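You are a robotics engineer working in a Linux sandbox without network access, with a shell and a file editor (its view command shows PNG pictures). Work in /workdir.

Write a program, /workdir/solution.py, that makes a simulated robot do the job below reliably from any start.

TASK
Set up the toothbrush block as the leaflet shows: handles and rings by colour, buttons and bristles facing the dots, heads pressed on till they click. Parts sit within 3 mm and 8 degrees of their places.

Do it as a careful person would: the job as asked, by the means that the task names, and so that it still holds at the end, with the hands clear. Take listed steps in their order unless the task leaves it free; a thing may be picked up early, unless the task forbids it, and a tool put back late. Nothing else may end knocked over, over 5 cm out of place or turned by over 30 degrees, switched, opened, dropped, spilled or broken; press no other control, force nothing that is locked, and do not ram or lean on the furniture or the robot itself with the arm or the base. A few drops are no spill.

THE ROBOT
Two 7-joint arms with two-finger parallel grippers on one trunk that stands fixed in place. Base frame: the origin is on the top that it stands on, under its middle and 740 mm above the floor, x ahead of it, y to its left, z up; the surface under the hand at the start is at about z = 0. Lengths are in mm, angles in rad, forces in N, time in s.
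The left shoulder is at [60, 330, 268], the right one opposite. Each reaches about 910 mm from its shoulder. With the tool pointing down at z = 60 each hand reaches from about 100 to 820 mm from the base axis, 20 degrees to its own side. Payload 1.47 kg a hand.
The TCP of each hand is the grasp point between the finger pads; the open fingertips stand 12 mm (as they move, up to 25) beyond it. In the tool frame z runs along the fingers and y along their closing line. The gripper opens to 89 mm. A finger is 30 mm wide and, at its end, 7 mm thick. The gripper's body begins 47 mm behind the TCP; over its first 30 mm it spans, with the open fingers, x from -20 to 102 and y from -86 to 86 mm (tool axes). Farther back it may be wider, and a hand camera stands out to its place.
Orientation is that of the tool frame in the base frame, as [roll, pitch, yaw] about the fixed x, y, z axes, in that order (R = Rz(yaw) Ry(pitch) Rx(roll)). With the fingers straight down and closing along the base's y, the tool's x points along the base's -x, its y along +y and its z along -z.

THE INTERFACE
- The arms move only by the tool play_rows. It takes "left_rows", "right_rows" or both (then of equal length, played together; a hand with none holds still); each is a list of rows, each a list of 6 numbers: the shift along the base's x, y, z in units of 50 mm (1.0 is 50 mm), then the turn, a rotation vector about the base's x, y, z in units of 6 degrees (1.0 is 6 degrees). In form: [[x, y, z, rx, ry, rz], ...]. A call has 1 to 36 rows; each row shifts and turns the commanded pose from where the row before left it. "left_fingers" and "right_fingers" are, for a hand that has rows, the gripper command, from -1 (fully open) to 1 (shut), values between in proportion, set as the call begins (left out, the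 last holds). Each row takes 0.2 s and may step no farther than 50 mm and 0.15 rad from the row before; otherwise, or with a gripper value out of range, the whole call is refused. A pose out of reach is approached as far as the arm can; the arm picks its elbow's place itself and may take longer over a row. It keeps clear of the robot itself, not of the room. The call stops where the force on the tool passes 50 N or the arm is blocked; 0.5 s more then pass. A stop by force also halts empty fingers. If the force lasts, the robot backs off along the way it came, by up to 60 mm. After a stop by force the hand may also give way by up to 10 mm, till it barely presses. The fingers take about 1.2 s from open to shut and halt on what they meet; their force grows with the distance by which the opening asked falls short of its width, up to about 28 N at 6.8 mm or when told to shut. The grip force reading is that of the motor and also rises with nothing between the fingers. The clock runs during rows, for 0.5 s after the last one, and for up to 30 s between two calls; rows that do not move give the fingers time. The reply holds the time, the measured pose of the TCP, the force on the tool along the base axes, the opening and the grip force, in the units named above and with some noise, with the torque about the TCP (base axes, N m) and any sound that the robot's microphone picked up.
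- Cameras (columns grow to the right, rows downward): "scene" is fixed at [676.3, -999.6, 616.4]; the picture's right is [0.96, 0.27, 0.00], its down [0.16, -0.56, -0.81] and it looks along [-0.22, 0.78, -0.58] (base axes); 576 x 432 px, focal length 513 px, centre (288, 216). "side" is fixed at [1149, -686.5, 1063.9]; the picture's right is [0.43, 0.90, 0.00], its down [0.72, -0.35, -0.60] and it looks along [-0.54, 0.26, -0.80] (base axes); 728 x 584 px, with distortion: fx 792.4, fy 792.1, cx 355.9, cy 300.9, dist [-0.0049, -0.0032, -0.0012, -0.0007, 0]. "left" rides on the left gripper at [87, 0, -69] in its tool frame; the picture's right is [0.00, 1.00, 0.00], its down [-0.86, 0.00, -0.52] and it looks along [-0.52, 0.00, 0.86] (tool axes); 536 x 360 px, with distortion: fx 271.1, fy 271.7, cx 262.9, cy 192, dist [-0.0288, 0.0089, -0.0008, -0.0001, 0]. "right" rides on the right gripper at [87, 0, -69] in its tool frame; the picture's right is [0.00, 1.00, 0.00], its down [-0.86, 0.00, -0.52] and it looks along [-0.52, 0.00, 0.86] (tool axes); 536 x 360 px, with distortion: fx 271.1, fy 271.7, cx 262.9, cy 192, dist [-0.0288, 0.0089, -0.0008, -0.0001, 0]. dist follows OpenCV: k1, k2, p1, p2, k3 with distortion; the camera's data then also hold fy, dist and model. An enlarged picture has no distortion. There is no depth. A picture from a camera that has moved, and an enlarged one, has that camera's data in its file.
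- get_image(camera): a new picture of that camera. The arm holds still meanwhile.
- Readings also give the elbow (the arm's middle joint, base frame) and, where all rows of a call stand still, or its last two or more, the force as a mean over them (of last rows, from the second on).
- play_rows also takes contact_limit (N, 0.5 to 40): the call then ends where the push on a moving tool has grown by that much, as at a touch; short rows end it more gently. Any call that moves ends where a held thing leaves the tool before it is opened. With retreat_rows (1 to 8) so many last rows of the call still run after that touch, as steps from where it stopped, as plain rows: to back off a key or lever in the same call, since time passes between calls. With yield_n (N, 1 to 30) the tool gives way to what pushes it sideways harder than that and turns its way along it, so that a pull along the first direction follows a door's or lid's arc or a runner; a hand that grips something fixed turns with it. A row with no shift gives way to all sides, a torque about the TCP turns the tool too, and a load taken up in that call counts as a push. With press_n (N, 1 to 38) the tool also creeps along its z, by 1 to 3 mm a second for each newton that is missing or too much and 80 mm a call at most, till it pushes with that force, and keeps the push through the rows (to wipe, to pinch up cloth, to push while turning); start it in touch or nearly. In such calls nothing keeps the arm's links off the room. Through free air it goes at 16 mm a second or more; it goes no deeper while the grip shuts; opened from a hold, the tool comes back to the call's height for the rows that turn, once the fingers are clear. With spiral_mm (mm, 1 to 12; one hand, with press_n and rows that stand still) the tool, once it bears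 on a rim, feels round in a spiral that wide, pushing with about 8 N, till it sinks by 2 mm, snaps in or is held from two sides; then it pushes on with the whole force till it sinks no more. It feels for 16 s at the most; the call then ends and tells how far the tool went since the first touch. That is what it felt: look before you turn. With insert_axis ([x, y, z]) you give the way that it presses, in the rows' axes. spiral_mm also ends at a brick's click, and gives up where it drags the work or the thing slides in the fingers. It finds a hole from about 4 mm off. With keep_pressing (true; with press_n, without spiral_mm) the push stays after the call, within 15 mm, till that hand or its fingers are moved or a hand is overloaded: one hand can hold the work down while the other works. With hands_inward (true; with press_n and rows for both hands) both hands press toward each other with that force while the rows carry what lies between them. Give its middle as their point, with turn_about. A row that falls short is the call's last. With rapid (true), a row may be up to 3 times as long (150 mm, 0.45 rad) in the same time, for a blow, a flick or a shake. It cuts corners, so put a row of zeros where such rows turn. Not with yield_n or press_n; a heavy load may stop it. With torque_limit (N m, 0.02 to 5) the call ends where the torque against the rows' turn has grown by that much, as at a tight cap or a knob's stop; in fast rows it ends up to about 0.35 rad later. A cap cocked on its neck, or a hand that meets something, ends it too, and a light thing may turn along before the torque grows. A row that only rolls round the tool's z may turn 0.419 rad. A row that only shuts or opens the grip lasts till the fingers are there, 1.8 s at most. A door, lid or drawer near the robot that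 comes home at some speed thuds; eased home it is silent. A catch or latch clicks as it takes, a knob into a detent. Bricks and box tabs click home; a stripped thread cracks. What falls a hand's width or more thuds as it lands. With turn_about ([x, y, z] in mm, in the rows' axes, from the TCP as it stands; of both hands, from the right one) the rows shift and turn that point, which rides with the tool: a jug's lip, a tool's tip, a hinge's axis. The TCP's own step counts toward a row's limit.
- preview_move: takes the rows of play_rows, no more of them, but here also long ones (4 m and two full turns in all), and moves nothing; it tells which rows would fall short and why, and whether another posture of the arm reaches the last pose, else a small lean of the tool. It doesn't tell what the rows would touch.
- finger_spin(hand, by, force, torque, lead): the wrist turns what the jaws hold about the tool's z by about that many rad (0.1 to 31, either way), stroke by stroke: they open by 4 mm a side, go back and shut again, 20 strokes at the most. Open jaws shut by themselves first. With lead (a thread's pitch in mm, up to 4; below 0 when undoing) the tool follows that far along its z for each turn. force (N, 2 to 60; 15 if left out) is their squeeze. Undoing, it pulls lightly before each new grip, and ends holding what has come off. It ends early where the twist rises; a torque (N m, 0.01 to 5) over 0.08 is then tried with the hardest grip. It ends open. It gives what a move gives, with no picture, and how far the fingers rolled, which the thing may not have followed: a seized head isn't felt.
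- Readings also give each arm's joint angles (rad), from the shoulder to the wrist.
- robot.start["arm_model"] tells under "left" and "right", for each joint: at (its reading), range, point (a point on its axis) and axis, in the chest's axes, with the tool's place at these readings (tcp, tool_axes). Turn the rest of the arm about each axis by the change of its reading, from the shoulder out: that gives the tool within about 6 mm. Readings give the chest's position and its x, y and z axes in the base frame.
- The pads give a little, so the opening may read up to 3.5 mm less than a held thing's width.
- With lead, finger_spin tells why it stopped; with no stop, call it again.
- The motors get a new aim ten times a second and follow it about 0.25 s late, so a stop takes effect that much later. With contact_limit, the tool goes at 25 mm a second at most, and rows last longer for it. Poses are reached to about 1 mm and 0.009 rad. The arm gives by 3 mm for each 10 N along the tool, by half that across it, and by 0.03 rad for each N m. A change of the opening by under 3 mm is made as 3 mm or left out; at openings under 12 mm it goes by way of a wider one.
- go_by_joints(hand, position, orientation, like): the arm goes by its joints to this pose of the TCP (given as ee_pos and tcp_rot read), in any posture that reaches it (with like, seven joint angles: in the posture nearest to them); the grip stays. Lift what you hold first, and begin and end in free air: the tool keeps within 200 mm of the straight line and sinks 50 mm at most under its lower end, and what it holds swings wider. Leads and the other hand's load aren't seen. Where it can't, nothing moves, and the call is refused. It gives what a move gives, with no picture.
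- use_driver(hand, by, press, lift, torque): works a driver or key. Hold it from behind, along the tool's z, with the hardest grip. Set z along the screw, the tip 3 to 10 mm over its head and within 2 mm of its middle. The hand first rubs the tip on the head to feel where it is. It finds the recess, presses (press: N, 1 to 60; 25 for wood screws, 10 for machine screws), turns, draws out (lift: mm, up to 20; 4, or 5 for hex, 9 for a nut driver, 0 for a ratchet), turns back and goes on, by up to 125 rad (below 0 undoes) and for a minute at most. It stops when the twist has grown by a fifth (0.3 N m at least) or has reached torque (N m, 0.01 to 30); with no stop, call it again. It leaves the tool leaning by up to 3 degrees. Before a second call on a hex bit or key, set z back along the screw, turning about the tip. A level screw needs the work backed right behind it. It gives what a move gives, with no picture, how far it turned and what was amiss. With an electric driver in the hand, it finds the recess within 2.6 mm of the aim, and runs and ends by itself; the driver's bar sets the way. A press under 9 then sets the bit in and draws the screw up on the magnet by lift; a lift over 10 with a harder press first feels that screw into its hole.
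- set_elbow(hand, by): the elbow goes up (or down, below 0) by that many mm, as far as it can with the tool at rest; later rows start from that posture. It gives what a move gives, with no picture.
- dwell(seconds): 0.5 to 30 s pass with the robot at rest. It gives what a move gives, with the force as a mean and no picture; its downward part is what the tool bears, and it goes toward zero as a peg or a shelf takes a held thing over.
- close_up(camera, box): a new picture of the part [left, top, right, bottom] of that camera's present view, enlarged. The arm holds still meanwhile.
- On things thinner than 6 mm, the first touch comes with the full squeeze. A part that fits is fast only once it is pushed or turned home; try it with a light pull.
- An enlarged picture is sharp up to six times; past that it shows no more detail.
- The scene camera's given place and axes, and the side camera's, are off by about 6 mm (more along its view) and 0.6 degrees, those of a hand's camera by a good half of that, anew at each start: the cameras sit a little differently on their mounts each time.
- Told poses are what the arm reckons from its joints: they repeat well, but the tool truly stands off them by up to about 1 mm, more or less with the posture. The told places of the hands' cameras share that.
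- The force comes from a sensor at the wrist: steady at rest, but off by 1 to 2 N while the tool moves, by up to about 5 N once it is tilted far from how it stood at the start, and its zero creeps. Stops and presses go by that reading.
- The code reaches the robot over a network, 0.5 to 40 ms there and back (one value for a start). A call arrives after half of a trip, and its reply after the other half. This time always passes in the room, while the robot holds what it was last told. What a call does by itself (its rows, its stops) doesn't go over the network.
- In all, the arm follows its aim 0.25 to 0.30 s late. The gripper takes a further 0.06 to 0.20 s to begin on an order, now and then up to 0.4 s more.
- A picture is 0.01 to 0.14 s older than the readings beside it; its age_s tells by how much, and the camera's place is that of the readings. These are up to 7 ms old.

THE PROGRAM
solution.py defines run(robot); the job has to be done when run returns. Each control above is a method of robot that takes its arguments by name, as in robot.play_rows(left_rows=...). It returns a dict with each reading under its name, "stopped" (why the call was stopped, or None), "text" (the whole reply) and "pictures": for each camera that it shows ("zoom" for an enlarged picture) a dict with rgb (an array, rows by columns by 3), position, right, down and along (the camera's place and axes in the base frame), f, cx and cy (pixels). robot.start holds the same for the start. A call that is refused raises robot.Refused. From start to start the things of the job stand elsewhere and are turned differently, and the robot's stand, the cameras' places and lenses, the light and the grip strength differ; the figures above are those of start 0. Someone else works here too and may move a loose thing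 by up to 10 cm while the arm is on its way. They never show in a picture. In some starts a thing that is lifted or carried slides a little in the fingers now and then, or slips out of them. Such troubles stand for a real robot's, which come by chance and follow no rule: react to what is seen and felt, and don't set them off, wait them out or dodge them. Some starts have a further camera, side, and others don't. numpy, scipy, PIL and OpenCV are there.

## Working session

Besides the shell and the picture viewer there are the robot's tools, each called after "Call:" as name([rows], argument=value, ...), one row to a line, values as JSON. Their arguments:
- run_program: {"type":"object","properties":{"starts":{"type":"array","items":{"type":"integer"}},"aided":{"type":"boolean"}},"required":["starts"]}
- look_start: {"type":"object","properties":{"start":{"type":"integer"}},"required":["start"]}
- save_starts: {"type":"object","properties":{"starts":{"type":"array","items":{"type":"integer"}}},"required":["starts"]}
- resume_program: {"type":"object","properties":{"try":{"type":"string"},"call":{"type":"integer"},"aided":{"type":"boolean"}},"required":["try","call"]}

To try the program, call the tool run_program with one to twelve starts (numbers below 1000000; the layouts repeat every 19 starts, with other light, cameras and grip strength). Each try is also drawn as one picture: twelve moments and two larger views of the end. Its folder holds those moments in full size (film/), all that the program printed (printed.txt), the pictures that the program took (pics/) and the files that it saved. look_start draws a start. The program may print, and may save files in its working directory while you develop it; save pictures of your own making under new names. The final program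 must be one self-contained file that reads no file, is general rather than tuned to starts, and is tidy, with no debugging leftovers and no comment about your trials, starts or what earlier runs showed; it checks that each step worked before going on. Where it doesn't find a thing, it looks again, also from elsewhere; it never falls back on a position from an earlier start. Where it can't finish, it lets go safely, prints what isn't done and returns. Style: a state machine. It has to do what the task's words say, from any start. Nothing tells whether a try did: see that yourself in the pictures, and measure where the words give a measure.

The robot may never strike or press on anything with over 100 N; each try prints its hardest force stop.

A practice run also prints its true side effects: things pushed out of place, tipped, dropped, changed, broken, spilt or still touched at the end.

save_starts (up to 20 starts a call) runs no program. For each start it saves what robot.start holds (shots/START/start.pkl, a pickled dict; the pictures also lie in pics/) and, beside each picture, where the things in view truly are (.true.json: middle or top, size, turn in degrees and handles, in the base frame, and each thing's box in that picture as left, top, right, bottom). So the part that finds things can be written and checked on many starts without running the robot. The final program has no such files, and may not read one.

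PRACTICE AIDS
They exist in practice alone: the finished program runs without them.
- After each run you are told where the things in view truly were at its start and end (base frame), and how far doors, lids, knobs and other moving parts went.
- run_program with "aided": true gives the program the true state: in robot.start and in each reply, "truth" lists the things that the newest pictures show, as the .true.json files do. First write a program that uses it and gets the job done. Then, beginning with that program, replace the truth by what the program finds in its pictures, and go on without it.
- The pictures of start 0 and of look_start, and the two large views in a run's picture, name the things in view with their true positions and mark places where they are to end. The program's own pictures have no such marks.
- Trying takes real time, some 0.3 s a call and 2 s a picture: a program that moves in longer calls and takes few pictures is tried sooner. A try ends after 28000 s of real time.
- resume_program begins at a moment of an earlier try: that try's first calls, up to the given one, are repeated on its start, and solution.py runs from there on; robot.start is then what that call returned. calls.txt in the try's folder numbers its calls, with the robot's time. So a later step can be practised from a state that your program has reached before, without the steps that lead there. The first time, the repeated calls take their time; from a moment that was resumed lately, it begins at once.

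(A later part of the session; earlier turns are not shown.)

```bash
cd /workdir && cat src/d_motion.py src/e_eyes.py
```

```text
# --------------------------------------------------------------------------- moving the arms

CRUISE = 180.0      # fingers and loads pass over loose things at this height


class Arm:
    """One arm: its readings, and the calls that move it."""

    def __init__(self, robot, name):
        self.robot, self.name = robot, name
        chest = frame(robot.start["chest position"])
        chest[:3, :3] = np.array(robot.start["chest axes"]).T
        self.chain = Chain(robot.start["arm_model"][name], chest)
        self.mount = np.eye(4)      # the camera's true pose in its told one
        self.calibrated = False
        self.load = None            # the thing in the fingers
        self.load_pose = None       # its pose in the tool frame
        self.read(robot.start)
        self.rest = self.joints     # the posture in which it waits for the other arm

    def read(self, reply):
        self.reply = reply
        turn = Rotation.from_euler("xyz", reply[self.name + "_tcp_rot"]).as_rotvec()
        self.pose = frame(reply[self.name + "_ee_pos"], turn)
        self.joints = np.array(reply[self.name + "_joint angles"])
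        self.opening = reply[self.name + "_grip_width"]
        if self.load and self.opening < 1:
            raise Lost(self.unload())

    def unload(self):
        part, self.load = self.load, None
        part.pose = self.pose @ self.load_pose
        return part

    def heard(self, sound):
        return sound in self.reply.get("heard", "")

    def play(self, rows, **options):
        """Plays rows of shifts and turns; tells whether the call was stopped."""
        rows = np.array(rows, float) / np.repeat([50, 6 * DEG], 3)
        self.read(self.robot.play_rows(**{self.name + "_rows": rows.tolist()}, **options))
        return self.reply["stopped"] is not None

    def shift(self, by, turn=(0, 0, 0), step=20.0, **options):
        count = int(np.clip(np.ceil(max(length(by) / step, length(turn) / 0.08)), 1, 36))
        return self.play([np.hstack([by, turn]) / count] * count, **options)

    def move(self, goal, **options):
        """Goes straight to a pose.  A turn too small for the arm to make is left out."""
        turn = turn_between(self.pose, goal)
        return self.shift(goal[:3, 3] - self.pose[:3, 3], turn * (length(turn) > 0.011), **options)

    def glide(self, goal, **options):
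        if self.move(goal, **options) or length(goal[:3, 3] - self.pose[:3, 3]) > 4:
            raise Setback(f"the {self.name} hand did not get to its goal ({self.reply['stopped']})")

    def home_in(self, point, goal, within):
        """Nudges the tool till a point of its frame lies at the goal."""
        for _ in range(5):
            miss = goal - apply(self.pose, point)
            if length(miss) < within:
                break
            self.shift(miss * (1.0 if length(miss) > 1.5 else 0.7))

    def fingers(self, opening):
        order = float(np.clip(1 - 2 * opening / FULL_OPENING, -1, 1))
        self.play([np.zeros(6)], **{self.name + "_fingers": order})

    def swing(self, joints):
        """Goes by the joints, in legs so short that the tool stays near a straight line."""
        legs = int(np.ceil(max(np.abs(joints - self.joints)[:6].max(), 0.01) / 0.9))
        for posture in np.linspace(self.joints, joints, legs + 1)[1:]:
            pose = self.chain.forward(posture)[0][0]
            self.read(self.robot.go_by_joints(
                hand=self.name, position=pose[:3, 3].tolist(), like=posture.tolist(),
                orientation=Rotation.from_matrix(pose[:3, :3]).as_euler("xyz").tolist()))
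            if self.reply["stopped"]:
                raise Setback(f"the {self.name} arm was stopped on its way ({self.reply['stopped']})")

    def folded(self, bearing, wrist=0.0):
        """The posture with the hand drawn in, at that angle of the first joint."""
        azimuth = bearing * np.sign(self.chain.axes[0, 2])
        place = self.chain.shoulder * (1, 1, 0) + (230 * np.cos(azimuth), 230 * np.sin(azimuth), 540)
        joints = self.chain.solve(shifted(tool_down(azimuth), place)[None])[0][0]
        joints[6] = wrist
        return joints

    def postures(self, poses, seed=None):
        """Postures for poses, and which are usable: not stretched, the camera off the forearm."""
        joints, sound = self.chain.solve(poses, seed)
        return joints, sound & (joints[:, 3] > 0.68) & (joints[:, 5] < 2.35) & (np.abs(joints[:, 4]) < 2.2)

    def link_balls(self, joints):
        """Spheres (n, m, 4) round upper arm, forearm and wrist."""
        points = self.chain.forward(joints)[1]
        shoulder, elbow, wrist = points[:, 1], points[:, 3], points[:, 4]
        middles = [(shoulder + elbow) / 2, elbow] + [elbow + part * (wrist - elbow) for part in (0.25, 0.5, 0.75, 1)]
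        radii = np.broadcast_to(np.array([100.0, 100, 90, 80, 75, 75])[:, None], (len(points), 6, 1))
        return np.concatenate([np.stack(middles, 1), radii], 2)

    def column(self):
        return post(68, 0, 330, *self.chain.shoulder[:2])

    def solids(self, joints):
        """The whole arm in a posture, as the other arm has to keep off it."""
        tool = self.chain.forward(joints)[0][0]
        hand = [box((-58, 45), (-90, 90), (-290, 26)), box((45, 115), (-18, 18), (-130, -62))]
        return ([self.column(), post(118, 150, 345, *self.chain.shoulder[:2])] + [solid.at(tool) for solid in hand]
                + [Solid(frame(ball[:3]), (0, 0, 0), pad=ball[3]) for ball in self.link_balls(joints)[0]])


def carried(poses, balls):
    """Spheres (m, 4) of a moving frame, at each of its poses (n, 4, 4)."""
    middles = balls[:, :3] @ np.swapaxes(poses[:, :3, :3], 1, 2) + poses[:, None, :3, 3]
    return np.concatenate([middles, np.broadcast_to(balls[:, 3:], (*middles.shape[:2], 1))], 2)


def gaps(balls, solids):
    """The least gap between each set of spheres (n, m, 4) and the solids, up to 50 mm."""
    least = np.full(len(balls), 50.0)
    middles = balls[..., :3].mean(1)
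    reach = (length(balls[..., :3] - middles[:, None]) + balls[..., 3]).max(1, initial=0)
    for solid in solids:
        near = np.flatnonzero(solid.distance(middles) - reach < least)
        if len(near):
            least[near] = np.minimum(least[near], (solid.distance(balls[near, :, :3]) - balls[near, :, 3]).min(1))
    return least


class Room:
    """Everything that an arm has to keep off, and the ways round it."""

    BEARINGS = circle(1, 0, 24)

    def __init__(self, arms, things):
        self.arms, self.things = arms, things
        self.limits = np.full(len(self.BEARINGS), np.inf)

    def other(self, arm):
        return self.arms[1 - self.arms.index(arm)]

    def fence(self, leaflet):
        """A wall may stand right behind the leaflet: the arms go no farther that way than it or their own sweep."""
        taken = np.vstack([apply(leaflet.pose, rectangle((-210, 210), (-96, 96), 0, 96))]
                          + [circle(235, 0, 24, *arm.chain.shoulder[:2]) for arm in self.arms])
        behind = self.BEARINGS @ leaflet.pose[:3, 1] > np.cos(25 * DEG)
        self.limits = np.where(behind, (taken @ self.BEARINGS.T).max(0), np.inf)

    def solids(self, arm, without=(), now=False):
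        """What an arm has to keep off: now, or once the other arm has gone to rest."""
        other = self.other(arm)
        return (POLE + [arm.column()] + other.solids(other.joints if now else other.rest)
                + [solid for thing in self.things if thing not in without for solid in thing.solids()])

    def clearance(self, arm, joints, hand, solids):
        """The least gap that the arm, with the spheres of its hand, keeps in each posture."""
        sets = carried(arm.chain.forward(joints)[0], hand), arm.link_balls(joints)
        ends = np.concatenate([sets[0][:, ::3], sets[1]], 1)
        to_wall = (self.limits - ends[..., :3] @ self.BEARINGS.T - ends[..., 3:]).min((1, 2), initial=50)
        apart = [solid for solid in solids if length((solid.pose[:3, 3] - arm.chain.shoulder)[:2]) > 1]
        return np.minimum(np.minimum(gaps(sets[0], solids), gaps(sets[1], apart)), to_wall + 15)

    def hand_balls(self, arm):
        balls = [BODY_BALLS, finger_balls(arm.opening)]
        if arm.load:
            balls.append(carried(arm.load_pose[None], arm.load.kind.balls())[0])
        return np.vstack(balls)

    def stations(self, arm, tools):
        """Postures for tool poses, and which of them the arm can take up with room to spare."""
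        postures, usable = arm.postures(tools)
        usable[usable] = self.clearance(arm, postures[usable], self.hand_balls(arm), self.solids(arm, [arm.load])) > 22
        return postures, usable

    def route(self, arm, goal):
        """The shortest clear way to a posture, high over the loose things, as a list of postures; or None."""
        hand, ends = self.hand_balls(arm), np.array([arm.joints, goal])
        solids = self.solids(arm, [arm.load], now=True) + [box((-2000, 2000), (-2000, 2000), (-100, CRUISE - 20))]
        detours = [up * UP + aside for up in (60, 140, 240) for aside in [np.zeros(3), *circle(100, 0, 6)]]
        stops = []
        for joints in np.linspace(*ends, 3):
            pose = arm.chain.forward(joints)[0][0]
            postures, usable = arm.postures(np.array([shifted(pose, detour) for detour in detours]), joints)
            stops += [*postures[usable], arm.folded(joints[0], joints[6]), arm.folded(joints[0])]
        stops = np.vstack([ends, np.array(stops)[self.clearance(arm, np.array(stops), hand, solids) > 18]])
        at_ends = self.clearance(arm, ends, hand, solids)

        @functools.cache
        def free(a, b):
            line = np.linspace(stops[a], stops[b], 3 + int(np.abs(stops[a] - stops[b]).max() / 0.04))
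            allowed = np.minimum(18, (at_ends - 2 + 20 * np.abs(line[:, None] - ends)[..., :6].max(2)).min(1))
            return np.all(self.clearance(arm, line, hand, solids) > allowed)

        efforts = 0.3 + length(stops[:, None, :6] - stops[:, :6])
        while (onward := dijkstra(efforts.T, indices=1, return_predecessors=True)[1])[0] >= 0:
            way = [0]
            while way[-1] != 1 and free(way[-1], onward[way[-1]]):
                way.append(onward[way[-1]])
            if way[-1] == 1:
                return stops[way[1:]]
            efforts[way[-1], onward[way[-1]]] = np.inf
        return None

    def follow(self, arm, goal):
        """Takes an arm to a posture; tells whether there was a way."""
        route = self.route(arm, goal) if np.abs(goal - arm.joints).max() > 0.02 else []
        try:
            for joints in [] if route is None else route:
                arm.swing(joints)
        except arm.robot.Refused:
            return False
        return route is not None

    def travel(self, arm, *goals):
        """Takes an arm to the first of the postures that it can get to, once the other has gone to rest."""
        other = self.other(arm)
        if np.abs(other.rest - other.joints).max() > 0.15 and not self.follow(other, other.rest):
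            if not (self.follow(arm, arm.rest) and self.follow(other, other.rest)):
                raise Setback("the arms stand in each other's way")
        if not any(self.follow(arm, goal) for goal in goals):
            raise Setback(f"the {arm.name} arm finds no clear way")

    def choose_rests(self):
        """Each arm is to wait folded, turned as far from the things as it can."""
        places = np.array([thing.pose[:3, 3] for thing in self.things
                           if thing.pose is not None and thing.kind is not LEAFLET] + [np.zeros(3)])
        for arm in self.arms:
            best = -np.inf
            for way in (-1, 1):
                bearings = np.arange(arm.joints[0], way * 2.4, way * 0.1)
                postures = np.array([arm.folded(bearing) for bearing in [arm.joints[0], *bearings]])
                clear = self.clearance(arm, postures, self.hand_balls(arm), self.solids(arm)) > 20
                for joints in postures[np.logical_and.accumulate(clear)]:
                    spare = length((arm.chain.forward(joints)[0][0, :3, 3] - places)[:, :2]).min()
                    if min(spare, 340) > best:
                        best, arm.rest = min(spare, 340), joints


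# --------------------------------------------------------------------------- looking

def in_sight(tools, points, blockers, opening):
    """Which of the points (m, 3) a hand's camera sees from each tool pose (n, 4, 4)."""
    local = (points - tools[:, None, :3, 3]) @ tools[:, :3, :3]
    x, y, z = np.moveaxis(apply(inverse(LENS), local), -1, 0)
    seen = (np.abs(x) < 0.88 * z) & (np.abs(y) < 0.56 * z)
    for solid in finger_solids(opening):
        seen &= ~solid.hides(LENS[:3, 3], local)
    for solid in blockers:
        rows, columns = np.nonzero(seen)
        seen[rows, columns] = ~solid.hides((tools @ LENS)[rows, :3, 3], points[columns])
    return seen


class Eyes:
    """Takes the hands' cameras to where they see the things, and measures the things."""

    def __init__(self, robot, room):
        self.robot, self.room = robot, room

    def fixed(self):
        cameras = [camera for camera in self.robot.start["pictures"] if camera not in HANDS]
        return [View(self.robot.get_image(camera=camera)["pictures"][camera]) for camera in cameras]

    def wide(self, arm):
        time.sleep(0.3)
        return View(self.robot.get_image(camera=arm.name)["pictures"][arm.name], arm.mount, arm.opening)

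    def zoom(self, arm, points, margin):
        """An enlarged picture of the points, with a margin in mm round them."""
        picture = self.robot.start["pictures"][arm.name]
        size = np.array(picture["rgb"].shape[1::-1])
        seen = apply(inverse(arm.pose @ LENS @ arm.mount), points)
        pixels = picture["f"] * np.vstack([(seen[:, :2] + side) / np.maximum(seen[:, 2:], 20) for side in (-margin, margin)])
        pixels = np.clip(pixels + (picture["cx"], picture["cy"]), 0, size)
        half = size / 2 * np.clip((np.ptp(pixels, axis=0) / size).max(), 1 / 6, 0.95)
        middle = np.clip((pixels.min(0) + pixels.max(0)) / 2, half, size - half)
        time.sleep(0.3)
        reply = self.robot.close_up(camera=arm.name, box=np.hstack([middle - half, middle + half]).tolist())
        return View(reply["pictures"]["zoom"], arm.mount, arm.opening)

    def face(self, arm, thing, earlier=(), toward=(), elevation=55 * DEG):
        """Takes a camera to where it sees a thing, from another side than the earlier views or from a given one."""
        middle, tools, costs = thing.middle(), [], []
        sides = np.array([azimuth_of(view.eye - middle) for view in earlier])
        for azimuth, steep, height, aside in itertools.product(
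                np.arange(0, 360, 15) * DEG, np.array([33, 45, 56, 68]) * DEG, (280, 350, 430), (0, -0.55, 0.55)):
            eye = middle + (height - middle[2]) * (UP + np.array([np.cos(azimuth), np.sin(azimuth), 0]) / np.tan(steep))
            tool = tool_down(azimuth + aside)
            tools.append(shifted(tool, eye - apply(tool, LENS[:3, 3])))
            costs.append(length(eye - middle) / 200 + 1.5 * abs(steep - elevation) + 0.5 * abs(aside)
                         + 3 * min((wrapped(azimuth - side) ** 2 for side in toward), default=0)
                         + np.sum(np.maximum(2.0 - np.abs(wrapped(azimuth - sides)), 0) ** 2))
        tools, solids = np.array(tools), self.room.solids(arm, [thing, arm.load])
        costs = np.array(costs) + 6 * (1 - in_sight(tools, thing.corners(), solids, arm.opening).mean(1))
        self.go_to_cheapest(arm, *self.room.stations(arm, tools), costs)

    def go_to_cheapest(self, arm, postures, usable, costs):
        costs = costs + 0.1 * length(postures - arm.joints)
        self.room.travel(arm, *postures[usable][np.argsort(costs[usable])][:8])

    def calibrate(self, arm, block):
        """Finds how a hand's camera sits on its mount, from views of the block from several sides."""
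        views, blockers = [], self.room.solids(arm, [block])
        for _ in range(4):
            self.face(arm, block, views, elevation=68 * DEG)
            views.append(self.zoom(arm, block.corners(), 15 if views else 45))
            seen = fit(block, block.pose, views[-1:], blockers, reach=35, slacks=(4, 3, 2))
            if seen.painted < 0.45:
                raise Lost(block)
            block.pose = seen.pose
        poses = [fit(block, block.pose, [view], blockers, ANY_WAY, reach=20, slacks=(3, 2, 1.4, 1, 0.7, 0.5)).pose
                 for view in views]
        lines = [Outline(block, pose, view, blockers, 60) for pose, view in zip(poses, views)]

        def misses(values):
            found = [values[:6] / (40, 40, 40, 0.07, 0.07, 0.07)]
            for pose, line in zip(poses, lines):
                line.view.pose = line.view.told @ frame(values[:3], values[3:6])
                points = apply(upright(*values[6:8], 0, values[8]) @ inverse(pose), line.points)
                found.append((line.view.project(points) - line.pixels).ravel() / line.scale / 30)
            return np.hstack(found)

        best = least_squares(misses, [*np.zeros(6), *block.pose[:2, 3], yaw_of(block.pose)], x_scale="jac")
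        if np.sqrt(np.mean(best.fun[6:] ** 2)) * 30 > 1.2:
            raise Setback("the views of the block do not agree")
        arm.mount, arm.calibrated = frame(best.x[:3], best.x[3:6]), True
        block.pose = upright(*best.x[6:8], 0, best.x[8])

    def spot_large(self, thing, views):
        """Finds the leaflet or the block in whole pictures."""
        stances = [pose for pose in standing(thing.kind) if thing.kind is BLOCK or pose[0, 1] > -0.2]
        blockers = [solid for other in self.room.things for solid in other.solids()]
        fits = [fit(thing, pose, [view], reach=12, slacks=(6, 4, 3, 2))
                for view in views for _, pose in search(thing, view, stances, blockers)]
        fits = [seen for seen in fits if seen.share > 0.45 and seen.worth > 1.36]
        if fits:
            thing.pose = max(fits, key=lambda seen: seen.worth + 0.5 * seen.share).pose

    def spot_parts(self, arm, view, alike, stances):
        """Looks for parts that look alike in a whole picture, and makes sure of each in an enlarged one."""
        wanted = [part for part in alike if part.pose is None]
        kind, blockers, fits = alike[0].kind, self.room.solids(arm), []
        for _, pose in search(alike[0], view, stances, blockers, 4) if wanted else ():
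            lying = kind is RING or tilt_of(pose) > 0
            close = self.zoom(arm, apply(pose, kind.corners), 14)
            seen = recognise(alike[0], pose, [close], blockers, TIPPING if lying else ON_TABLE)
            if seen.share > 0.6 and seen.worth > (1.38 if lying else 1.2):
                fits.append(seen)
            if sum(seen.worth > 1.55 for seen in fits) == len(wanted):
                break
        for seen in sorted(fits, key=lambda seen: -seen.worth):
            middle = apply(seen.pose, UP * kind.height / 2)
            if wanted and all(solid.distance(middle) > 2 for solid in self.room.solids(arm)):
                wanted.pop(0).pose = seen.pose

    def spot_rack(self, arm, rack, heads):
        """The rack runs on from the two heads on its first pegs, one way or the other."""
        ends = [head.pose[:3, 3] for head in heads]
        if abs(length(ends[1] - ends[0]) - 50) < 6:
            guesses = [upright(*a[:2], 0, azimuth_of(b - a)) for a, b in (ends, ends[::-1])]
            self.face(arm, heads[0], toward=yaw_of(guesses[0]) + np.array([-0.5, 0.5]) * np.pi, elevation=68 * DEG)
            view, blockers = self.wide(arm), self.room.solids(arm)
            rack.pose = max((fit(rack, guess, [view], blockers, reach=0) for guess in guesses), key=lambda seen: seen.sharp).pose

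    def measure(self, arm, thing):
        """The pose of a part as seen from two sides or more."""
        blockers, expected, views = self.room.solids(arm, [thing]), [thing.pose], []
        flats = yaw_of(thing.pose) + np.arange(45, 360, 90) * DEG if thing.kind is TUBE else ()
        self.face(arm, thing, toward=[yaw_of(thing.pose) - np.pi / 2] if thing.kind is HANDLE else flats)
        while len(views) < 5:
            views.append(self.zoom(arm, np.vstack([thing.corners(), apply(expected[0], thing.kind.corners)]), 16))
            seen = recognise(thing, thing.pose, views, blockers, ANY_WAY if views[1:] else TIPPING,
                             4 if views[2:] else 16, expected)
            if seen.worth < 0.8:
                break
            thing.pose = seen.pose
            if len(views) > 1 and seen.sharp > 0.5:
                return self.seek_button(arm, thing, views, blockers) if thing.kind is HANDLE else seen.pose
            self.face(arm, thing, views, flats)
        raise Lost(thing)

    def seek_button(self, arm, handle, views, blockers):
        """Looks at a handle from further sides till one view faces its button; gives the pose that it shows."""
        sightings = [find_button(handle, view, blockers) for view in views]
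        while True:
            clearness, pose = max(sightings, key=lambda sighting: sighting[0])
            if clearness > 0.72 or len(views) > 5:
                return pose
            self.face(arm, handle, views, [azimuth_of(-pose[:3, 1])] if clearness > 0.25 else (), 40 * DEG)
            views.append(self.zoom(arm, handle.corners(), 16))
            sightings.append(find_button(handle, views[-1], blockers))

    def touch_up(self, arm, thing):
        """Corrects a thing's place from where the camera is now."""
        view = self.zoom(arm, thing.corners(), 10)
        seen = fit(thing, thing.pose, [view], self.room.solids(arm, [thing]), ON_TABLE[:2], 6)
        if seen.share > 0.4:
            if seen.worth < 0.85 or length(seen.pose[:3, 3] - thing.pose[:3, 3]) > 5:
                raise Lost(thing)
            thing.pose = seen.pose

    def see_load(self, arm, base, mouth, felt):
        """Finds how a held part sits in the fingers and, in the same picture, where its base is."""
        part = arm.load
        part.pose = arm.pose @ arm.load_pose
        views = [self.zoom(arm, np.array([part.pose[:3, 3], mouth, mouth - 25 * UP]), 2 * part.kind.radius)]
        if part.kind is not RING:
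            views.append(self.zoom(arm, np.vstack([part.corners(), mouth]), 12))
        seen = fit_held(part, views, self.room.solids(arm, [part, base]), felt)
        if seen.sharp > 0.3:
            part.pose, arm.load_pose = seen.pose, inverse(arm.pose) @ seen.pose
        if base:
            rings = [thing for thing in self.room.things if thing.kind is RING and thing.base is base and thing.done]
            top = rings[0] if rings else base
            seen = fit(top, top.pose, views, self.room.solids(arm, [top, base]), ON_TABLE[:2] / 10, 4)
            if seen.share > 0.15 and seen.sharp < 0.3:
                raise Lost(top)
            if seen.share > 0.08:
                top.pose, base.pose = seen.pose, shifted(base.pose, (seen.pose - base.pose)[:3, 3] * (1, 1, 0))

    def confirm(self, arm, thing):
        """Makes sure that a thing still is where it was; looks from up to three sides."""
        blockers, views = self.room.solids(arm, [thing]), []
        in_view = in_sight(arm.pose[None], thing.corners(), blockers, arm.opening).mean() >= 0.5
        for _ in range(3):
            if views or not in_view or length((arm.pose @ LENS)[:3, 3] - thing.middle()) > 450:
                self.face(arm, thing, views)
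            views.append(self.zoom(arm, thing.corners(), 12))
            seen = fit(thing, thing.pose, views[-1:], blockers, reach=4)
            if seen.worth > 1.05:
                return seen.pose
        raise Lost(thing)

    def lookouts(self, near):
        """Goes from one place to the next that shows most of the table not yet seen; yields the arm that looks."""
        cells = grid(900, 60) + 15 * UP
        shoulders = np.array([arm.chain.shoulder for arm in self.room.arms])
        cells = cells[(cells[:, 0] > -70) & (length(cells[:, None, :2] - shoulders[:, :2]).min(1) < 800)]
        wanted = np.exp(-length(cells - near) / 250)
        for _ in range(14):
            offers = []
            for arm in self.room.arms:
                places = np.vstack([circle(radius, 340, count, *arm.chain.shoulder[:2])
                                    for radius, count in ((250, 10), (390, 14), (530, 18))])
                tools = np.array([shifted(tool_down(azimuth), place) for place in places[places[:, 0] > 40]
                                  for azimuth in np.arange(0, 360, 45) * DEG])
                postures, usable = self.room.stations(arm, tools)
                clear = ramp(length(cells - (tools @ LENS)[:, None, :3, 3]), 800, 520) * usable[:, None]
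                clear[usable] *= in_sight(tools[usable], cells, self.room.solids(arm), arm.opening)
                offers.append(((clear @ wanted).max() * (1 if arm.calibrated else 0.4), arm, postures, usable, clear))
            gain, arm, postures, usable, clear = max(offers, key=lambda offer: offer[0])
            self.go_to_cheapest(arm, postures, usable, -5 * clear @ wanted / gain)
            wanted *= 1 - 0.85 * clear[np.argmin(length(postures - arm.joints))]
            yield arm
```

```bash
cd /workdir && cat src/f_plan.py
```

```text
# --------------------------------------------------------------------------- planning grips

@dataclass
class Plan:
    cost: float
    arm: Arm
    hold: Hold
    grip: np.ndarray        # the tool's pose in the part's frame
    over_part: np.ndarray   # the postures from which the hand goes straight down
    over_goal: np.ndarray
    base: Thing             # None where the part is only set down on the table, to be taken anew
    seat: np.ndarray        # the part's goal in the frame of that base

    @property
    def goal(self):
        return self.base.pose @ self.seat if self.base else self.seat


LIFT_OFF = 20.0
AZIMUTHS = np.arange(0, 360, 10) * DEG
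ROLLS = np.arange(-40, 41, 10) * DEG
LEANS = np.array([0, 12, -12, 24, -24, 35, -35, 45, -45, 55, -55]) * DEG
MOST_LEAN = 58 * DEG


class Planner:
    """Chooses grips that leave room for the hand both where a part is and where it goes."""

    def __init__(self, room):
        self.room = room
        self.failed = []    # plans that did not work; like ones are put last

    def descents(self, arm, tools, opening, rise, floor, watched, without, beside=(), slant=0.0):
        """What it costs to go down to each tool pose, and the postures to start from.

        The fingers have to stay over the floor, and the camera should see the watched points.
        The fingers may enclose the solids named as beside them.  With a slant, the way comes
        from the side to which the hand leans, and only its last part is straight down.
        """
        def on_the_way(poses, height):
            return shifted(poses, height * UP - slant * max(height - LIFT_OFF, 0) * unit(poses[:, :3, 2] * (1, 1, 0)))

        solids, fingers = self.room.solids(arm, without), finger_balls(opening)
        taller = [solid for solid in solids if solid.pose[2, 3] + np.abs(solid.pose[2, :3]) @ solid.half > floor + 1]
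        tips, body = carried(tools, fingers), carried(tools, BODY_BALLS)
        spare = np.where((tips[..., 2] - tips[..., 3]).min(1) > floor + 0.9, 50.0, 0.0)
        spare = np.minimum.reduce([spare, (body[..., 2] - body[..., 3]).min(1), 10 * gaps(body, beside)])
        for height in np.cumsum([0, 6, 7, 8, 10, 12, 14, 16, 18, 20, 22, 24, 26]):
            if not (still := spare > 1).any():
                break
            poses = on_the_way(tools[still], min(height, rise))
            spare[still] = np.minimum.reduce([spare[still], gaps(carried(poses, fingers), taller),
                                              gaps(carried(poses, BODY_BALLS), taller) - 2])
        costs, postures, still = np.full(len(tools), np.inf), np.zeros((len(tools), 7)), spare > 1
        if still.any():
            low, usable = arm.postures(tools[still])
            high = low
            for height in np.linspace(0, rise, 5):
                high, also = arm.postures(on_the_way(tools[still], height), high)
                usable &= self.room.clearance(arm, high, BODY_BALLS, taller) > 3
            usable &= also & (np.abs(high - low).max(1) < 1.2)
            strain = 2 * np.maximum(np.abs(low[:, 6]) - 2.2, 0) + 2 * np.maximum(0.95 - high[:, 3], 0) + 0.05 * np.abs(low[:, 6])
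            unseen = 1 - in_sight(raised(tools[still], 30), watched, taller, opening).mean(1)
            tried = sum(np.exp(-2 * length(high - posture) ** 2) for plan in self.failed if plan.arm is arm
                        for posture in (plan.over_part, plan.over_goal))
            costs[still] = np.where(usable, 10 / np.minimum(spare[still], 25) + strain + 2 * unseen + tried + 4 * np.abs(tools[still, 2, 1]), np.inf)
            postures[still] = high
        return costs, postures

    def stack(self, base):
        """The things on one toothbrush."""
        return [thing for thing in self.room.things if thing.base and thing.pose is not None
                and base.kind is not BLOCK and length((thing.pose - base.pose)[:2, 3]) < 8]

    def picks(self, arm, part, most_lean=np.pi):
        """Ways to take a part, the plainest first: a cost, the hold, the grips' lean and azimuths, the descents."""
        tilt, floor = tilt_of(part.pose), part.lowest(part.pose)
        slants = [0.0, 0.6] if part.corners()[:, 2].max() < 40 else [0.0]
        if np.sin(tilt) < 0.14:
            fans = [(AZIMUTHS, np.pi * round(tilt / np.pi))]
        else:
            fans = [(azimuth_of(side * part.pose[2, :3]) + ROLLS, -side * tilt) for side in (1, -1)]
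        choices = itertools.product(enumerate(part.kind.holds), LEANS, fans)
        choices = [(0.4 * rank + 1.5 * (abs(lean) + abs(lean + own)) + lean ** 2 + (lean + own) ** 2, hold, wrapped(lean + own), azimuths)
                   for (rank, hold), lean, (azimuths, own) in choices]
        for cost, hold, lean, azimuths in sorted(choices, key=lambda choice: choice[0]):
            if hold.side is not None:
                azimuths = azimuths[np.abs(wrapped(azimuths - hold.side, np.pi)) < 5.01 * DEG]
            for slant in slants if len(azimuths) and abs(lean) <= most_lean else ():
                costs, postures = self.descents(
                    arm, part.pose @ hold.grips(azimuths, lean), hold.opening, max(CRUISE - floor, 45),
                    floor, part.corners(), self.stack(part), part.solids(), slant)
                if np.isfinite(costs).any():
                    yield cost, hold, lean, azimuths, costs + 3 * slant, postures

    def to_seat(self, arm, part):
        """The best plan that takes a part straight to its place, or None."""
        seat, best = raised(part.seat, CLICK_TRAVEL * (part.kind is HEAD)), None
        goal = part.base.pose @ seat
        mouth = apply(goal, circle(part.kind.solids[0].half[0], part.kind.lead, 8))
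        for cost, hold, lean, azimuths, pick_costs, over_part in self.picks(arm, part, MOST_LEAN):
            if best and best.cost < cost + 0.8:
                break
            others = azimuths[0] + AZIMUTHS
            costs, over_goal = self.descents(arm, goal @ hold.grips(others, lean), hold.opening,
                                             max(CRUISE - goal[2, 3], part.kind.lead + 30), goal[2, 3], mouth,
                                             [part, *self.stack(part.base)])
            turns = others - azimuths[:, None]
            alike = np.abs(wrapped(turns, part.kind.period or 10 * DEG)) < DEG
            total = np.where(alike, cost + pick_costs[:, None] + costs, np.inf)
            i, j = np.unravel_index(total.argmin(), total.shape)
            if total[i, j] < (best.cost if best else np.inf):
                best = Plan(total[i, j], arm, hold, hold.grips(azimuths, lean)[i], over_part[i], over_goal[j],
                            part.base, spun(seat, turns[i, j]))
        return best

    def to_table(self, arm, part, spots):
        """A plan that sets a part down at one of the spots, upright or so that it can be righted, or None."""
        picks = sorted(itertools.islice(self.picks(arm, part), 40), key=lambda pick: pick[0] + pick[4].min())
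        tilts = np.array([0, 20, 40] if part.kind is RING else [0, 90] if tilt_of(part.pose) > 1 else [0]) * DEG
        useless = set()
        for tilt, (cost, hold, lean, azimuths, pick_costs, over_part), spot in itertools.product(tilts, picks, spots):
            if abs(abs(lean) - tilt) > MOST_LEAN:
                continue
            i = pick_costs.argmin()
            grip = hold.grips(azimuths, lean)[i]
            goals = np.array([tool_down(azimuth, lean - np.sign(lean) * tilt) for azimuth in AZIMUTHS]) @ inverse(grip)
            middles = goals[:, :3, 3] + goals[:, :3, 2] * part.kind.height / 2
            goals = shifted(goals, (spot - middles) * (1, 1, 0) - UP * part.lowest(goals[0]))
            costs, over_goal = self.descents(arm, goals @ grip, hold.opening, CRUISE, 0, spot[None], [part])
            for j in np.argsort(costs)[:np.isfinite(costs).sum()]:
                if (lie := (*spot, j // 3, lean > 0)) in useless:
                    continue
                if tilt < 1 or any(self.picks(arm, replace(part, pose=goals[j]), 40 * DEG)):
                    return Plan(cost + pick_costs[i] + costs[j] + 5, arm, hold, grip, over_part[i], over_goal[j],
                                None, goals[j])
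                useless.add(lie)
        return None

    def free_spots(self, part, block, leaflet):
        """Clear places on the table to both sides of the block, in easy reach of the arm that is nearer to it."""
        arm = min(self.room.arms, key=lambda arm: length(block.middle() - arm.chain.shoulder))
        along = [(x, y, 0) for x in range(-330, 331, 30) for y in range(-120, 121, 30)]
        spots = apply(upright(*block.pose[:2, 3], 8, yaw_of(leaflet.pose)), along)
        room = np.min([solid.distance(spots) for solid in self.room.solids(arm, [part])], 0)
        reach = length((spots - arm.chain.shoulder)[:, :2])
        worth = np.minimum(room, 95) - 0.1 * length(spots - part.middle()) - np.maximum(np.abs(reach - 420) - 150, 0)
        chosen = []
        for spot in spots[room > 40][np.argsort(-worth[room > 40])]:
            if all(length(spot - other) > 80 for other in chosen):
                chosen.append(spot)
        return chosen[:4]

    def to_press(self, arm, head):
        """The tool's pose with its palm on a head that is home, and the posture over it."""
        top = apply(head.goal(), UP * (HEAD.height - PALM))
        tools = np.array([shifted(tool_down(azimuth), top) for azimuth in AZIMUTHS])
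        costs, postures = self.descents(arm, tools, PRESS_OPENING, 115, BLOCK_TOP, head.corners(), self.stack(head.base))
        if not np.isfinite(costs).any():
            raise Setback("there is no room to press the head on")
        return tools[costs.argmin()], postures[costs.argmin()]
```

```bash
cd /workdir && cat src/g_job.py; cat ed.py; cat x_dev.py
```

```text
# --------------------------------------------------------------------------- the job

SHOULDER, COLLAR_TOP, CLICK_TRAVEL, COVER_FOOT = 132.0, 137.5, 13.5, 35.0
PRESS_OPENING = 32.0
MOST_ATTEMPTS, MOST_SETBACKS = 14, 12     # for one part


class State(enum.Enum):
    ORIENT = "orient"
    SURVEY = "survey"
    MEASURE = "measure"
    PLAN = "make_plan"
    PICK = "pick"
    PLACE = "place"
    PRESS = "press"
    TURN = "turn"
    REVIEW = "review"
    RECOVER = "recover"
    FINISH = "finish"
    END = None


class Job:
    """The state machine.  Each state is a method that returns the next state, or raises a Setback."""

    def __init__(self, robot):
        self.robot = robot
        self.leaflet, self.block, self.rack = Thing("leaflet", LEAFLET), Thing("block", BLOCK), Thing("rack", RACK)
        holes = {name: frame((x, 0, HOLE_FLOOR)) for name, (x, _) in HOLES.items()}
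        handles = [Thing(f"{colour} handle", HANDLE, colour, self.block, holes[colour]) for colour in ("teal", "pink")]
        rings = [Thing(f"{on.colour} ring", RING, on.colour, on, frame(UP * SHOULDER)) for on in handles]
        self.heads = [Thing(f"{on.colour} brush's head", HEAD, "", on, frame(UP * COLLAR_TOP)) for on in handles]
        covers = [Thing(f"{on.base.colour} brush's cover", COVER, "", on, frame(UP * COVER_FOOT)) for on in self.heads]
        others = [Thing(name, kind, "", self.block, holes[name]) for name, kind in (("tube", TUBE), ("beaker", BEAKER))]
        self.parts = handles + rings + self.heads + covers + others
        self.arms = [Arm(robot, name) for name in HANDS]
        self.room = Room(self.arms, [self.leaflet, self.block, self.rack, *self.parts])
        self.eyes, self.planner = Eyes(robot, self.room), Planner(self.room)
        self.part = self.plan = self.arm = None
        self.setbacks = 0

    def run(self):
        state = State.ORIENT
        while state is not State.END:
            try:
                state = getattr(self, state.value)()
            except (Setback, self.robot.Refused) as trouble:
                print(f"{state.name}: {trouble}")
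                if isinstance(trouble, Lost):
                    self.forget(trouble.thing, refuted=state is State.MEASURE)
                elif state in (State.PICK, State.PLACE):
                    self.planner.failed.append(self.plan)
                self.setbacks += 1
                state = State.END if state is State.FINISH else State.RECOVER if self.setbacks < MOST_SETBACKS else State.FINISH
        undone = [part.name for part in self.parts if not part.done]
        print("Not done: " + ", ".join(undone) if undone else "The block is set up.")

    def forget(self, thing, refuted=False):
        """Marks a thing as still to be found, and with a part all that was set on it."""
        for part in self.parts:
            if part.done and part.base is thing is not self.block:
                self.forget(part)
        if thing.pose is not None:
            near = thing.base and thing.base.pose is not None and length((thing.pose - thing.goal())[:2, 3]) < 20
            thing.maybe_seated = thing.done or bool(near) and not refuted
            thing.last_seen, thing.pose, thing.done = thing.pose, None, False

    def take_up(self, *things):
        """Chooses the arm that is nearer to the things, with a liking for one whose camera is calibrated."""
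        def reach(arm):
            return max(length((thing.middle() - arm.chain.shoulder)[:2]) for thing in things) - 120 * arm.calibrated
        return self.use(min(self.arms, key=reach))

    def use(self, arm):
        self.arm = arm
        if not arm.calibrated:
            self.eyes.calibrate(arm, self.block)
        return arm

    def orient(self):
        """Raises the hands over all that stands on the table, and finds the leaflet and the block."""
        for arm in self.arms:
            arm.shift(UP * max(350 - arm.pose[2, 3], 2))
            if self.setbacks:
                self.room.follow(arm, np.append(arm.joints[:6], wrapped(arm.joints[6] + 1.8, 5.6)))
        views = self.eyes.fixed() + [self.eyes.wide(arm) for arm in self.arms]
        for thing in (self.leaflet, self.block):
            if thing.pose is None:
                self.eyes.spot_large(thing, views)
            if thing.pose is None:
                raise Setback(f"the {thing.name} is not in sight")
        self.room.fence(self.leaflet)
        self.room.choose_rests()
        for arm in self.arms:
            arm.calibrated = False
        self.reseat()
        self.take_up(self.block)
        self.reseat()
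        return State.SURVEY

    def reseat(self):
        """What stands in the block has gone along with it."""
        for part in self.parts:
            if part.done:
                part.pose = part.goal()

    def survey(self):
        """Looks all over the table for the parts whose places are not known, first near where they were."""
        missing = [part for part in self.parts if part.pose is None and not part.maybe_seated]
        missing.sort(key=lambda part: part.kind is HEAD)
        if missing:
            near = self.block.pose if missing[0].last_seen is None else missing[0].last_seen
            for count, arm in enumerate(self.eyes.lookouts(near[:3, 3] * (1, 1, 0))):
                view = self.eyes.wide(arm)
                for (kind, _), (*alike,) in itertools.groupby(missing, lambda part: (part.kind, part.colour)):
                    if count < 4 and alike[0].last_seen is None:
                        self.eyes.spot_parts(arm, view, alike, standing(kind, RACK_TOP * (kind is HEAD)))
                        continue
                    for level in (0, RACK_TOP, BLOCK_TOP):
                        self.eyes.spot_parts(arm, view, alike, raised(standing(kind) + fallen(kind), level))
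                missing = [part for part in missing if part.pose is None]
                if not missing:
                    break
            else:
                for part in missing:
                    part.maybe_seated = part.attempts > 0
                self.setbacks += 2
                raise Setback("not found: " + ", ".join(part.name for part in missing))
        if self.rack.pose is None and all(head.pose is not None and not head.attempts for head in self.heads):
            self.eyes.spot_rack(self.take_up(*self.heads), self.rack, self.heads)
        self.room.choose_rests()
        return State.MEASURE

    def twist(self, part):
        """How far a part is turned from the way in which the block faces."""
        return wrapped(yaw_of(part.pose) - yaw_of(self.block.pose), part.kind.period) if part.kind.period else 0.0

    def measure(self):
        """Measures the part that the leaflet names next, and decides what it still needs."""
        part = self.part = next((part for part in self.parts if not part.done), None)
        if part is None:
            return State.REVIEW
        if part.maybe_seated:
            part.pose, part.maybe_seated = part.goal(), False
        arm = self.take_up(part, part.base)
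        pose = self.eyes.measure(arm, part)
        part.pose = settled(part, pose)
        miss = apply(pose - part.goal(), UP * part.kind.height / 2)
        tolerance = min(2.6 + 0.8 * part.attempts, 7) * DEG
        if length(miss[:2]) < 5 and miss[2] < -3.5:
            raise Lost(part)
        if part.kind is HEAD and length(miss[:2]) < 4 and miss[2] < CLICK_TRAVEL + 3:
            if not part.clicked or miss[2] > 2.8:
                return self.attempt(State.PRESS)
            part.base.pose = settled(part.base, self.eyes.measure(arm, part.base))
            twists = np.array([self.twist(part), self.twist(part.base)])
            if np.abs(twists).max() > tolerance and abs(twists.mean()) > 1.5 * DEG:
                return self.attempt(State.TURN)
        elif length(miss) > 2.8 or abs(self.twist(part)) > tolerance or tilt_of(pose) > 7 * DEG:
            return self.attempt(State.PLAN)
        part.done, self.setbacks, self.planner.failed = True, 0, []
        return State.MEASURE

    def attempt(self, state):
        self.part.attempts += 1
        return state if self.part.attempts <= MOST_ATTEMPTS else State.FINISH

    def make_plan(self):
        """Plans to take the part to its place or, failing that, to where it can be taken better."""
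        spots, plans = self.planner.free_spots(self.part, self.block, self.leaflet), []
        for arm in (self.arm, self.room.other(self.arm)):
            if not plans or plans[0].cost > 5:
                plan = self.planner.to_seat(arm, self.part) or self.planner.to_table(arm, self.part, spots)
                plans += [plan] * bool(plan)
        if not plans:
            raise Setback(f"there is no way to take the {self.part.name}")
        self.plan = min(plans, key=lambda plan: plan.cost + 1.5 * (plan.arm is not self.arm))
        self.use(self.plan.arm)
        return State.PICK

    def pick(self):
        arm, part = self.arm, self.part
        self.room.travel(arm, self.plan.over_part)
        over = arm.pose
        arm.load_pose = self.grasp()
        arm.load, part.last_seen, part.clicked = part, part.pose, False
        arm.glide(raised(arm.pose, LIFT_OFF + 4), step=4)
        arm.glide(shifted(arm.pose, (over - arm.pose)[:3, 3]))
        return State.PLACE

    def grasp(self):
        """Goes down by sight and shuts the fingers on the part; gives its pose in the tool frame."""
        arm, part, plan = self.arm, self.part, self.plan
        arm.fingers(plan.hold.opening)
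        self.eyes.touch_up(arm, part)
        tips = carried((part.pose @ plan.grip)[None], finger_balls(plan.hold.opening))[0]
        arm.glide(raised(part.pose @ plan.grip, part.corners()[:, 2].max() + 14 - tips[:, 2].min()), contact_limit=10)
        self.eyes.touch_up(arm, part)
        tool = part.pose @ plan.grip
        arm.glide(raised(tool, arm.pose[2, 3] - tool[2, 3]))
        arm.glide(raised(tool, 4), step=3, contact_limit=5)
        arm.home_in(np.zeros(3), tool[:3, 3] + 3 * UP, 0.6)
        arm.move(raised(tool, -1), step=0.6, contact_limit=3)
        load_pose = inverse(arm.pose) @ part.pose
        arm.fingers(0)
        if abs(arm.opening - plan.hold.width) > 5:
            raise Setback(f"the fingers closed to {arm.opening} mm on the {part.name}")
        return load_pose

    def place(self):
        arm, part, plan = self.arm, self.part, self.plan
        self.room.travel(arm, plan.over_goal)
        if plan.base:
            self.insert()
        else:
            self.set_down(plan.goal)
        if plan.base and part.kind is HEAD:
            arm.shift(-42 * UP, step=1.2, contact_limit=18)
            part.clicked = arm.heard("snap")
        self.let_go()
        return State.MEASURE

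    def insert(self):
        """Lines the held part up over its seat by sight and lowers it till it bears."""
        arm, lead, plan = self.arm, self.part.kind.lead, self.plan
        self.line_up(lead + 25)
        self.line_up(lead + 4)
        for aside in [np.zeros(3), np.zeros(3), *circle(1.2, 0, 5)]:
            foot = apply(arm.pose, arm.load_pose[:3, 3])
            over = foot[2] - plan.goal[2, 3]
            arm.home_in(arm.load_pose[:3, 3], plan.goal[:3, 3] + aside + over * UP, 0.35)
            arm.shift(-UP * (over + 7), step=1.0, contact_limit=4)
            short = apply(arm.pose, arm.load_pose[:3, 3])[2] - plan.goal[2, 3]
            if short < (10 if plan.base is self.block else 3.2):
                return
            arm.shift(2.5 * UP)
            self.eyes.see_load(arm, plan.base, plan.goal[:3, 3] + lead * UP, True)
        raise Setback(f"the {self.part.name} does not go into its seat")

    def line_up(self, height):
        arm, plan = self.arm, self.plan
        arm.glide(raised(plan.goal, height) @ inverse(arm.load_pose), contact_limit=8)
        self.eyes.see_load(arm, plan.base, plan.goal[:3, 3] + self.part.kind.lead * UP, False)

    def set_down(self, goal):
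        arm = self.arm
        arm.glide(raised(goal, 30) @ inverse(arm.load_pose), contact_limit=8)
        self.eyes.see_load(arm, None, goal[:3, 3], False)
        arm.move(raised(goal, 8) @ inverse(arm.load_pose), step=3, contact_limit=4)
        arm.shift(-14 * UP, step=0.8, contact_limit=3)

    def let_go(self):
        """Opens the fingers and lifts the hand clear of what stands below it."""
        arm = self.arm
        if arm.load:
            arm.unload()
        arm.fingers(max(arm.opening, self.plan.hold.opening if self.plan else 0))
        tops = [CRUISE] + [part.corners()[:, 2].max() + 25 for part in self.parts if part.pose is not None]
        tips = carried(arm.pose[None], finger_balls(arm.opening))[0]
        if (rise := max(tops) + 6 - tips[:, 2].min()) > 0:
            arm.shift(UP * min(rise, 25), step=4)
            arm.shift(UP * max(rise - 25, 1))
        arm.fingers(FULL_OPENING)

    def press(self):
        """Pushes a head down with the palm, harder each time, till it clicks."""
        arm, head = self.arm, self.part
        home, over = self.planner.to_press(arm, head)
        self.room.travel(arm, over)
        arm.fingers(PRESS_OPENING)
        self.eyes.touch_up(arm, head)
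        home[:2, 3] = head.pose[:2, 3]
        arm.glide(raised(home, arm.pose[2, 3] - home[2, 3]))
        arm.glide(raised(home, CLICK_TRAVEL + 8), contact_limit=6)
        for force in (12, 20, 27, 33, 38, 38):
            arm.home_in(np.zeros(3), np.append(home[:2, 3], arm.pose[2, 3]), 0.5)
            arm.shift(-UP * (arm.pose[2, 3] - home[2, 3] + 2), step=1.2, contact_limit=3)
            already_home = arm.pose[2, 3] - home[2, 3] < 1.5
            arm.play(np.zeros((8, 6)), press_n=force)
            head.clicked = arm.heard("snap") or already_home and force > 30
            arm.shift(3 * UP)
            if head.clicked:
                break
        else:
            raise Setback(f"the {head.name} does not click")
        head.pose = raised(head.pose, (head.goal() - head.pose)[2, 3])
        self.let_go()
        return State.MEASURE

    def turn(self):
        """Turns a whole brush in its hole by its head, till button and bristles face the dot."""
        head = self.part
        self.make_plan()
        self.room.travel(self.arm, self.plan.over_part)
        self.grasp()
        self.arm.shift(np.zeros(3), -UP * (self.twist(head) + self.twist(head.base)) / 2,
                       turn_about=(head.pose - self.arm.pose)[:3, 3].tolist())
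        self.let_go()
        return State.MEASURE

    def review(self):
        """Makes sure that every thing still is where it was last measured."""
        self.eyes.confirm(self.take_up(self.block), self.block)
        for part in self.parts:
            if part.pose is not None:
                try:
                    self.eyes.confirm(self.take_up(part), part)
                except Lost:
                    self.forget(part)
        return State.FINISH if all(part.done for part in self.parts) else State.SURVEY

    def recover(self):
        """Puts back what the hand still holds, gets it clear and takes stock."""
        if self.arm is not None:
            arm = self.arm
            if arm.load:
                arm.fingers(0)
                arm.shift(UP * max(CRUISE + 60 - arm.load.lowest(arm.pose @ arm.load_pose), 1))
                self.room.travel(arm, self.plan.over_part)
                self.set_down(arm.load.last_seen)
            self.let_go()
        oriented = self.block.pose is not None and any(arm.calibrated for arm in self.arms)
        return State.REVIEW if oriented else State.ORIENT

    def finish(self):
        self.recover()
        return State.END


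def run(robot):
    Job(robot).run()
def sub(f,a,b,n=1):
    import glob
    f=glob.glob('/workdir/src/%s*'%f)[0] if len(f)==1 else f
    s=open(f).read(); assert s.count(a)>=1,(f,a); assert n==0 or s.count(a)==1,('many',f,a); open(f,'w').write(s.replace(a,b))

def cut(f,a,b,new):
    import glob
    f=glob.glob('/workdir/src/%s*'%f)[0]; s=open(f).read(); i=s.index(a); j=s.index(b,i) if b else len(s)
    open(f,'w').write(s[:i]+new+s[j:])


import pickle, traceback, sys
TRUTH={}; LOG=[]; CALLS=[0]; T0=time.time()
def nearest_truth(thing,pose):
    key=thing.name.split()[-1]
    c=[t for L in TRUTH.values() for t in L if t['name'].endswith(key) and (key not in('handle','ring') or t['name'].startswith(thing.colour))]
    return min(c,key=lambda t:length(np.array(t['centre'])-apply(pose,UP*thing.kind.height/2))) if c else None
def terr(thing,pose):
    t=nearest_truth(thing,pose); m=apply(pose,(0,-1.*(thing.kind is HEAD),thing.kind.height/2))
    if t is None: return '@%s y%.1f t%.1f'%(' '.join('%.1f'%x for x in m),yaw_of(pose)/DEG,tilt_of(pose)/DEG)
    return 'err %s y%.1f t%.1f/%s'%(' '.join('%.1f'%x for x in m-t['centre']), wrapped(yaw_of(pose)-t['yaw']*DEG,thing.kind.period or 1e-9)/DEG, tilt_of(pose)/DEG,t['tilt'])
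class Spy:
    def __init__(s,r): s.r=r; s.start=r.start; s.Refused=r.Refused; s.note(r.start)
    def note(s,rep):
        for n in {t['name'] for t in rep.get('truth',())}: TRUTH[n]=[t for t in rep['truth'] if t['name']==n]
    def __getattr__(s,n):
        def f(**k):
            rep=getattr(s.r,n)(**k); s.note(rep); CALLS[0]+=1
            if 'clock' in rep:
                h=k.get('hand') or ('left' if 'left_rows' in k else 'right')
                x={a[:70]:str(b)[:90] for a,b in rep.items() if not a.startswith(('left_','right_','chest','stopped')) and 'allow' not in a and a not in('text','truth','pictures','clock')}
                if x or rep['stopped'] or 'press_n' in k or k.get('contact_limit') in(4,18) or k.get(h+'_fingers')==1:
                    print('    #%d'%CALLS[0],sys._getframe(3).f_code.co_name,{a:b for a,b in k.items() if a in('contact_limit','press_n')} or '',rep[h+'_ee_pos'],'F',rep[h+'_wrist_force'],'w',rep[h+'_grip_width'],(rep['stopped'] or '').replace('the force on the tool changed by as much as was asked','TOUCH').split('; the commanded')[0],x or '')
            return rep
        return f
def slim(v):
    return {k:x for k,x in v.__dict__.items() if k not in('tones','paints','fingers')}|{'fingers':[f.__dict__ for f in v.fingers]}
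def spy_fit(fn):
    def g(thing,pose,views,blockers=(),ways=ON_TABLE,reach=8.,*a,**k):
        f=fn(thing,pose,views,blockers,ways,reach,*a,**k); by=sys._getframe(1).f_code.co_name
        if by not in('recognise','spot_large','calibrate','find_button') and sys._getframe(2).f_code.co_name not in('recognise','fit_held'):
            LOG.append(dict(name=thing.name,colour=thing.colour,by=by,pose=pose,views=[slim(v) for v in views],blockers=[b.__dict__ for b in blockers],ways=ways,reach=reach,out=f.pose,truth=nearest_truth(thing,f.pose)))
            print('  [%d] #%d'%(len(LOG)-1,CALLS[0]),by,thing.name.replace("brush's ",''),len(views),'p%.2f s%.2f sh%.2f'%(f.painted,f.sharp,f.share),'d',*(f.pose-pose)[:3,3].round(1),terr(thing,f.pose))
        return f
    return g
fit=spy_fit(fit); recognise=spy_fit(recognise)
_held=fit_held
def fit_held(part,views,blockers,felt):
    def see_held(): return spy_fit(lambda *a:_held(part,views,blockers,felt))(part,part.pose,views,blockers,np.zeros((5,6)),2 if felt else 9)
    return (lambda:see_held())()
def spy_state(n):
    fn=getattr(Job,n)
    def g(self):
        print(n.upper(),self.part.name if self.part else '','#%d'%CALLS[0],'%ds'%(time.time()-T0)); r=fn(self)
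        if n=='make_plan' and self.plan:
            p=self.plan; print('  plan',p.arm.name,'%.1f'%p.cost,tuple(p.hold.__dict__.values()),'lean %.0f'%(180-tilt_of(p.grip)/DEG),p.over_part.round(1),p.over_goal.round(1),'' if p.base else 'RELAY %s'%p.goal[:3,3].round())
        if n=='measure' and self.part and self.part.pose is not None and length((self.part.base.pose@self.part.seat-self.part.pose)[:3,3])<30:
            P=inverse(self.part.base.pose@self.part.seat)@self.part.pose; print('  seat',P[:3,3].round(1),('y%.1f'%(self.twist(self.part)/DEG))*bool(self.part.kind.period)+('/%.1f'%(self.twist(self.part.base)/DEG))*(self.part.kind is HEAD),r)
        return r
    setattr(Job,n,g)
for st in State:
    if st.value: spy_state(st.value)
def run(robot):
    try: Job(Spy(robot)).run()
    except Exception: print(traceback.format_exc())
    pickle.dump(LOG,open('log.pkl','wb')); print(' '*3000)
```

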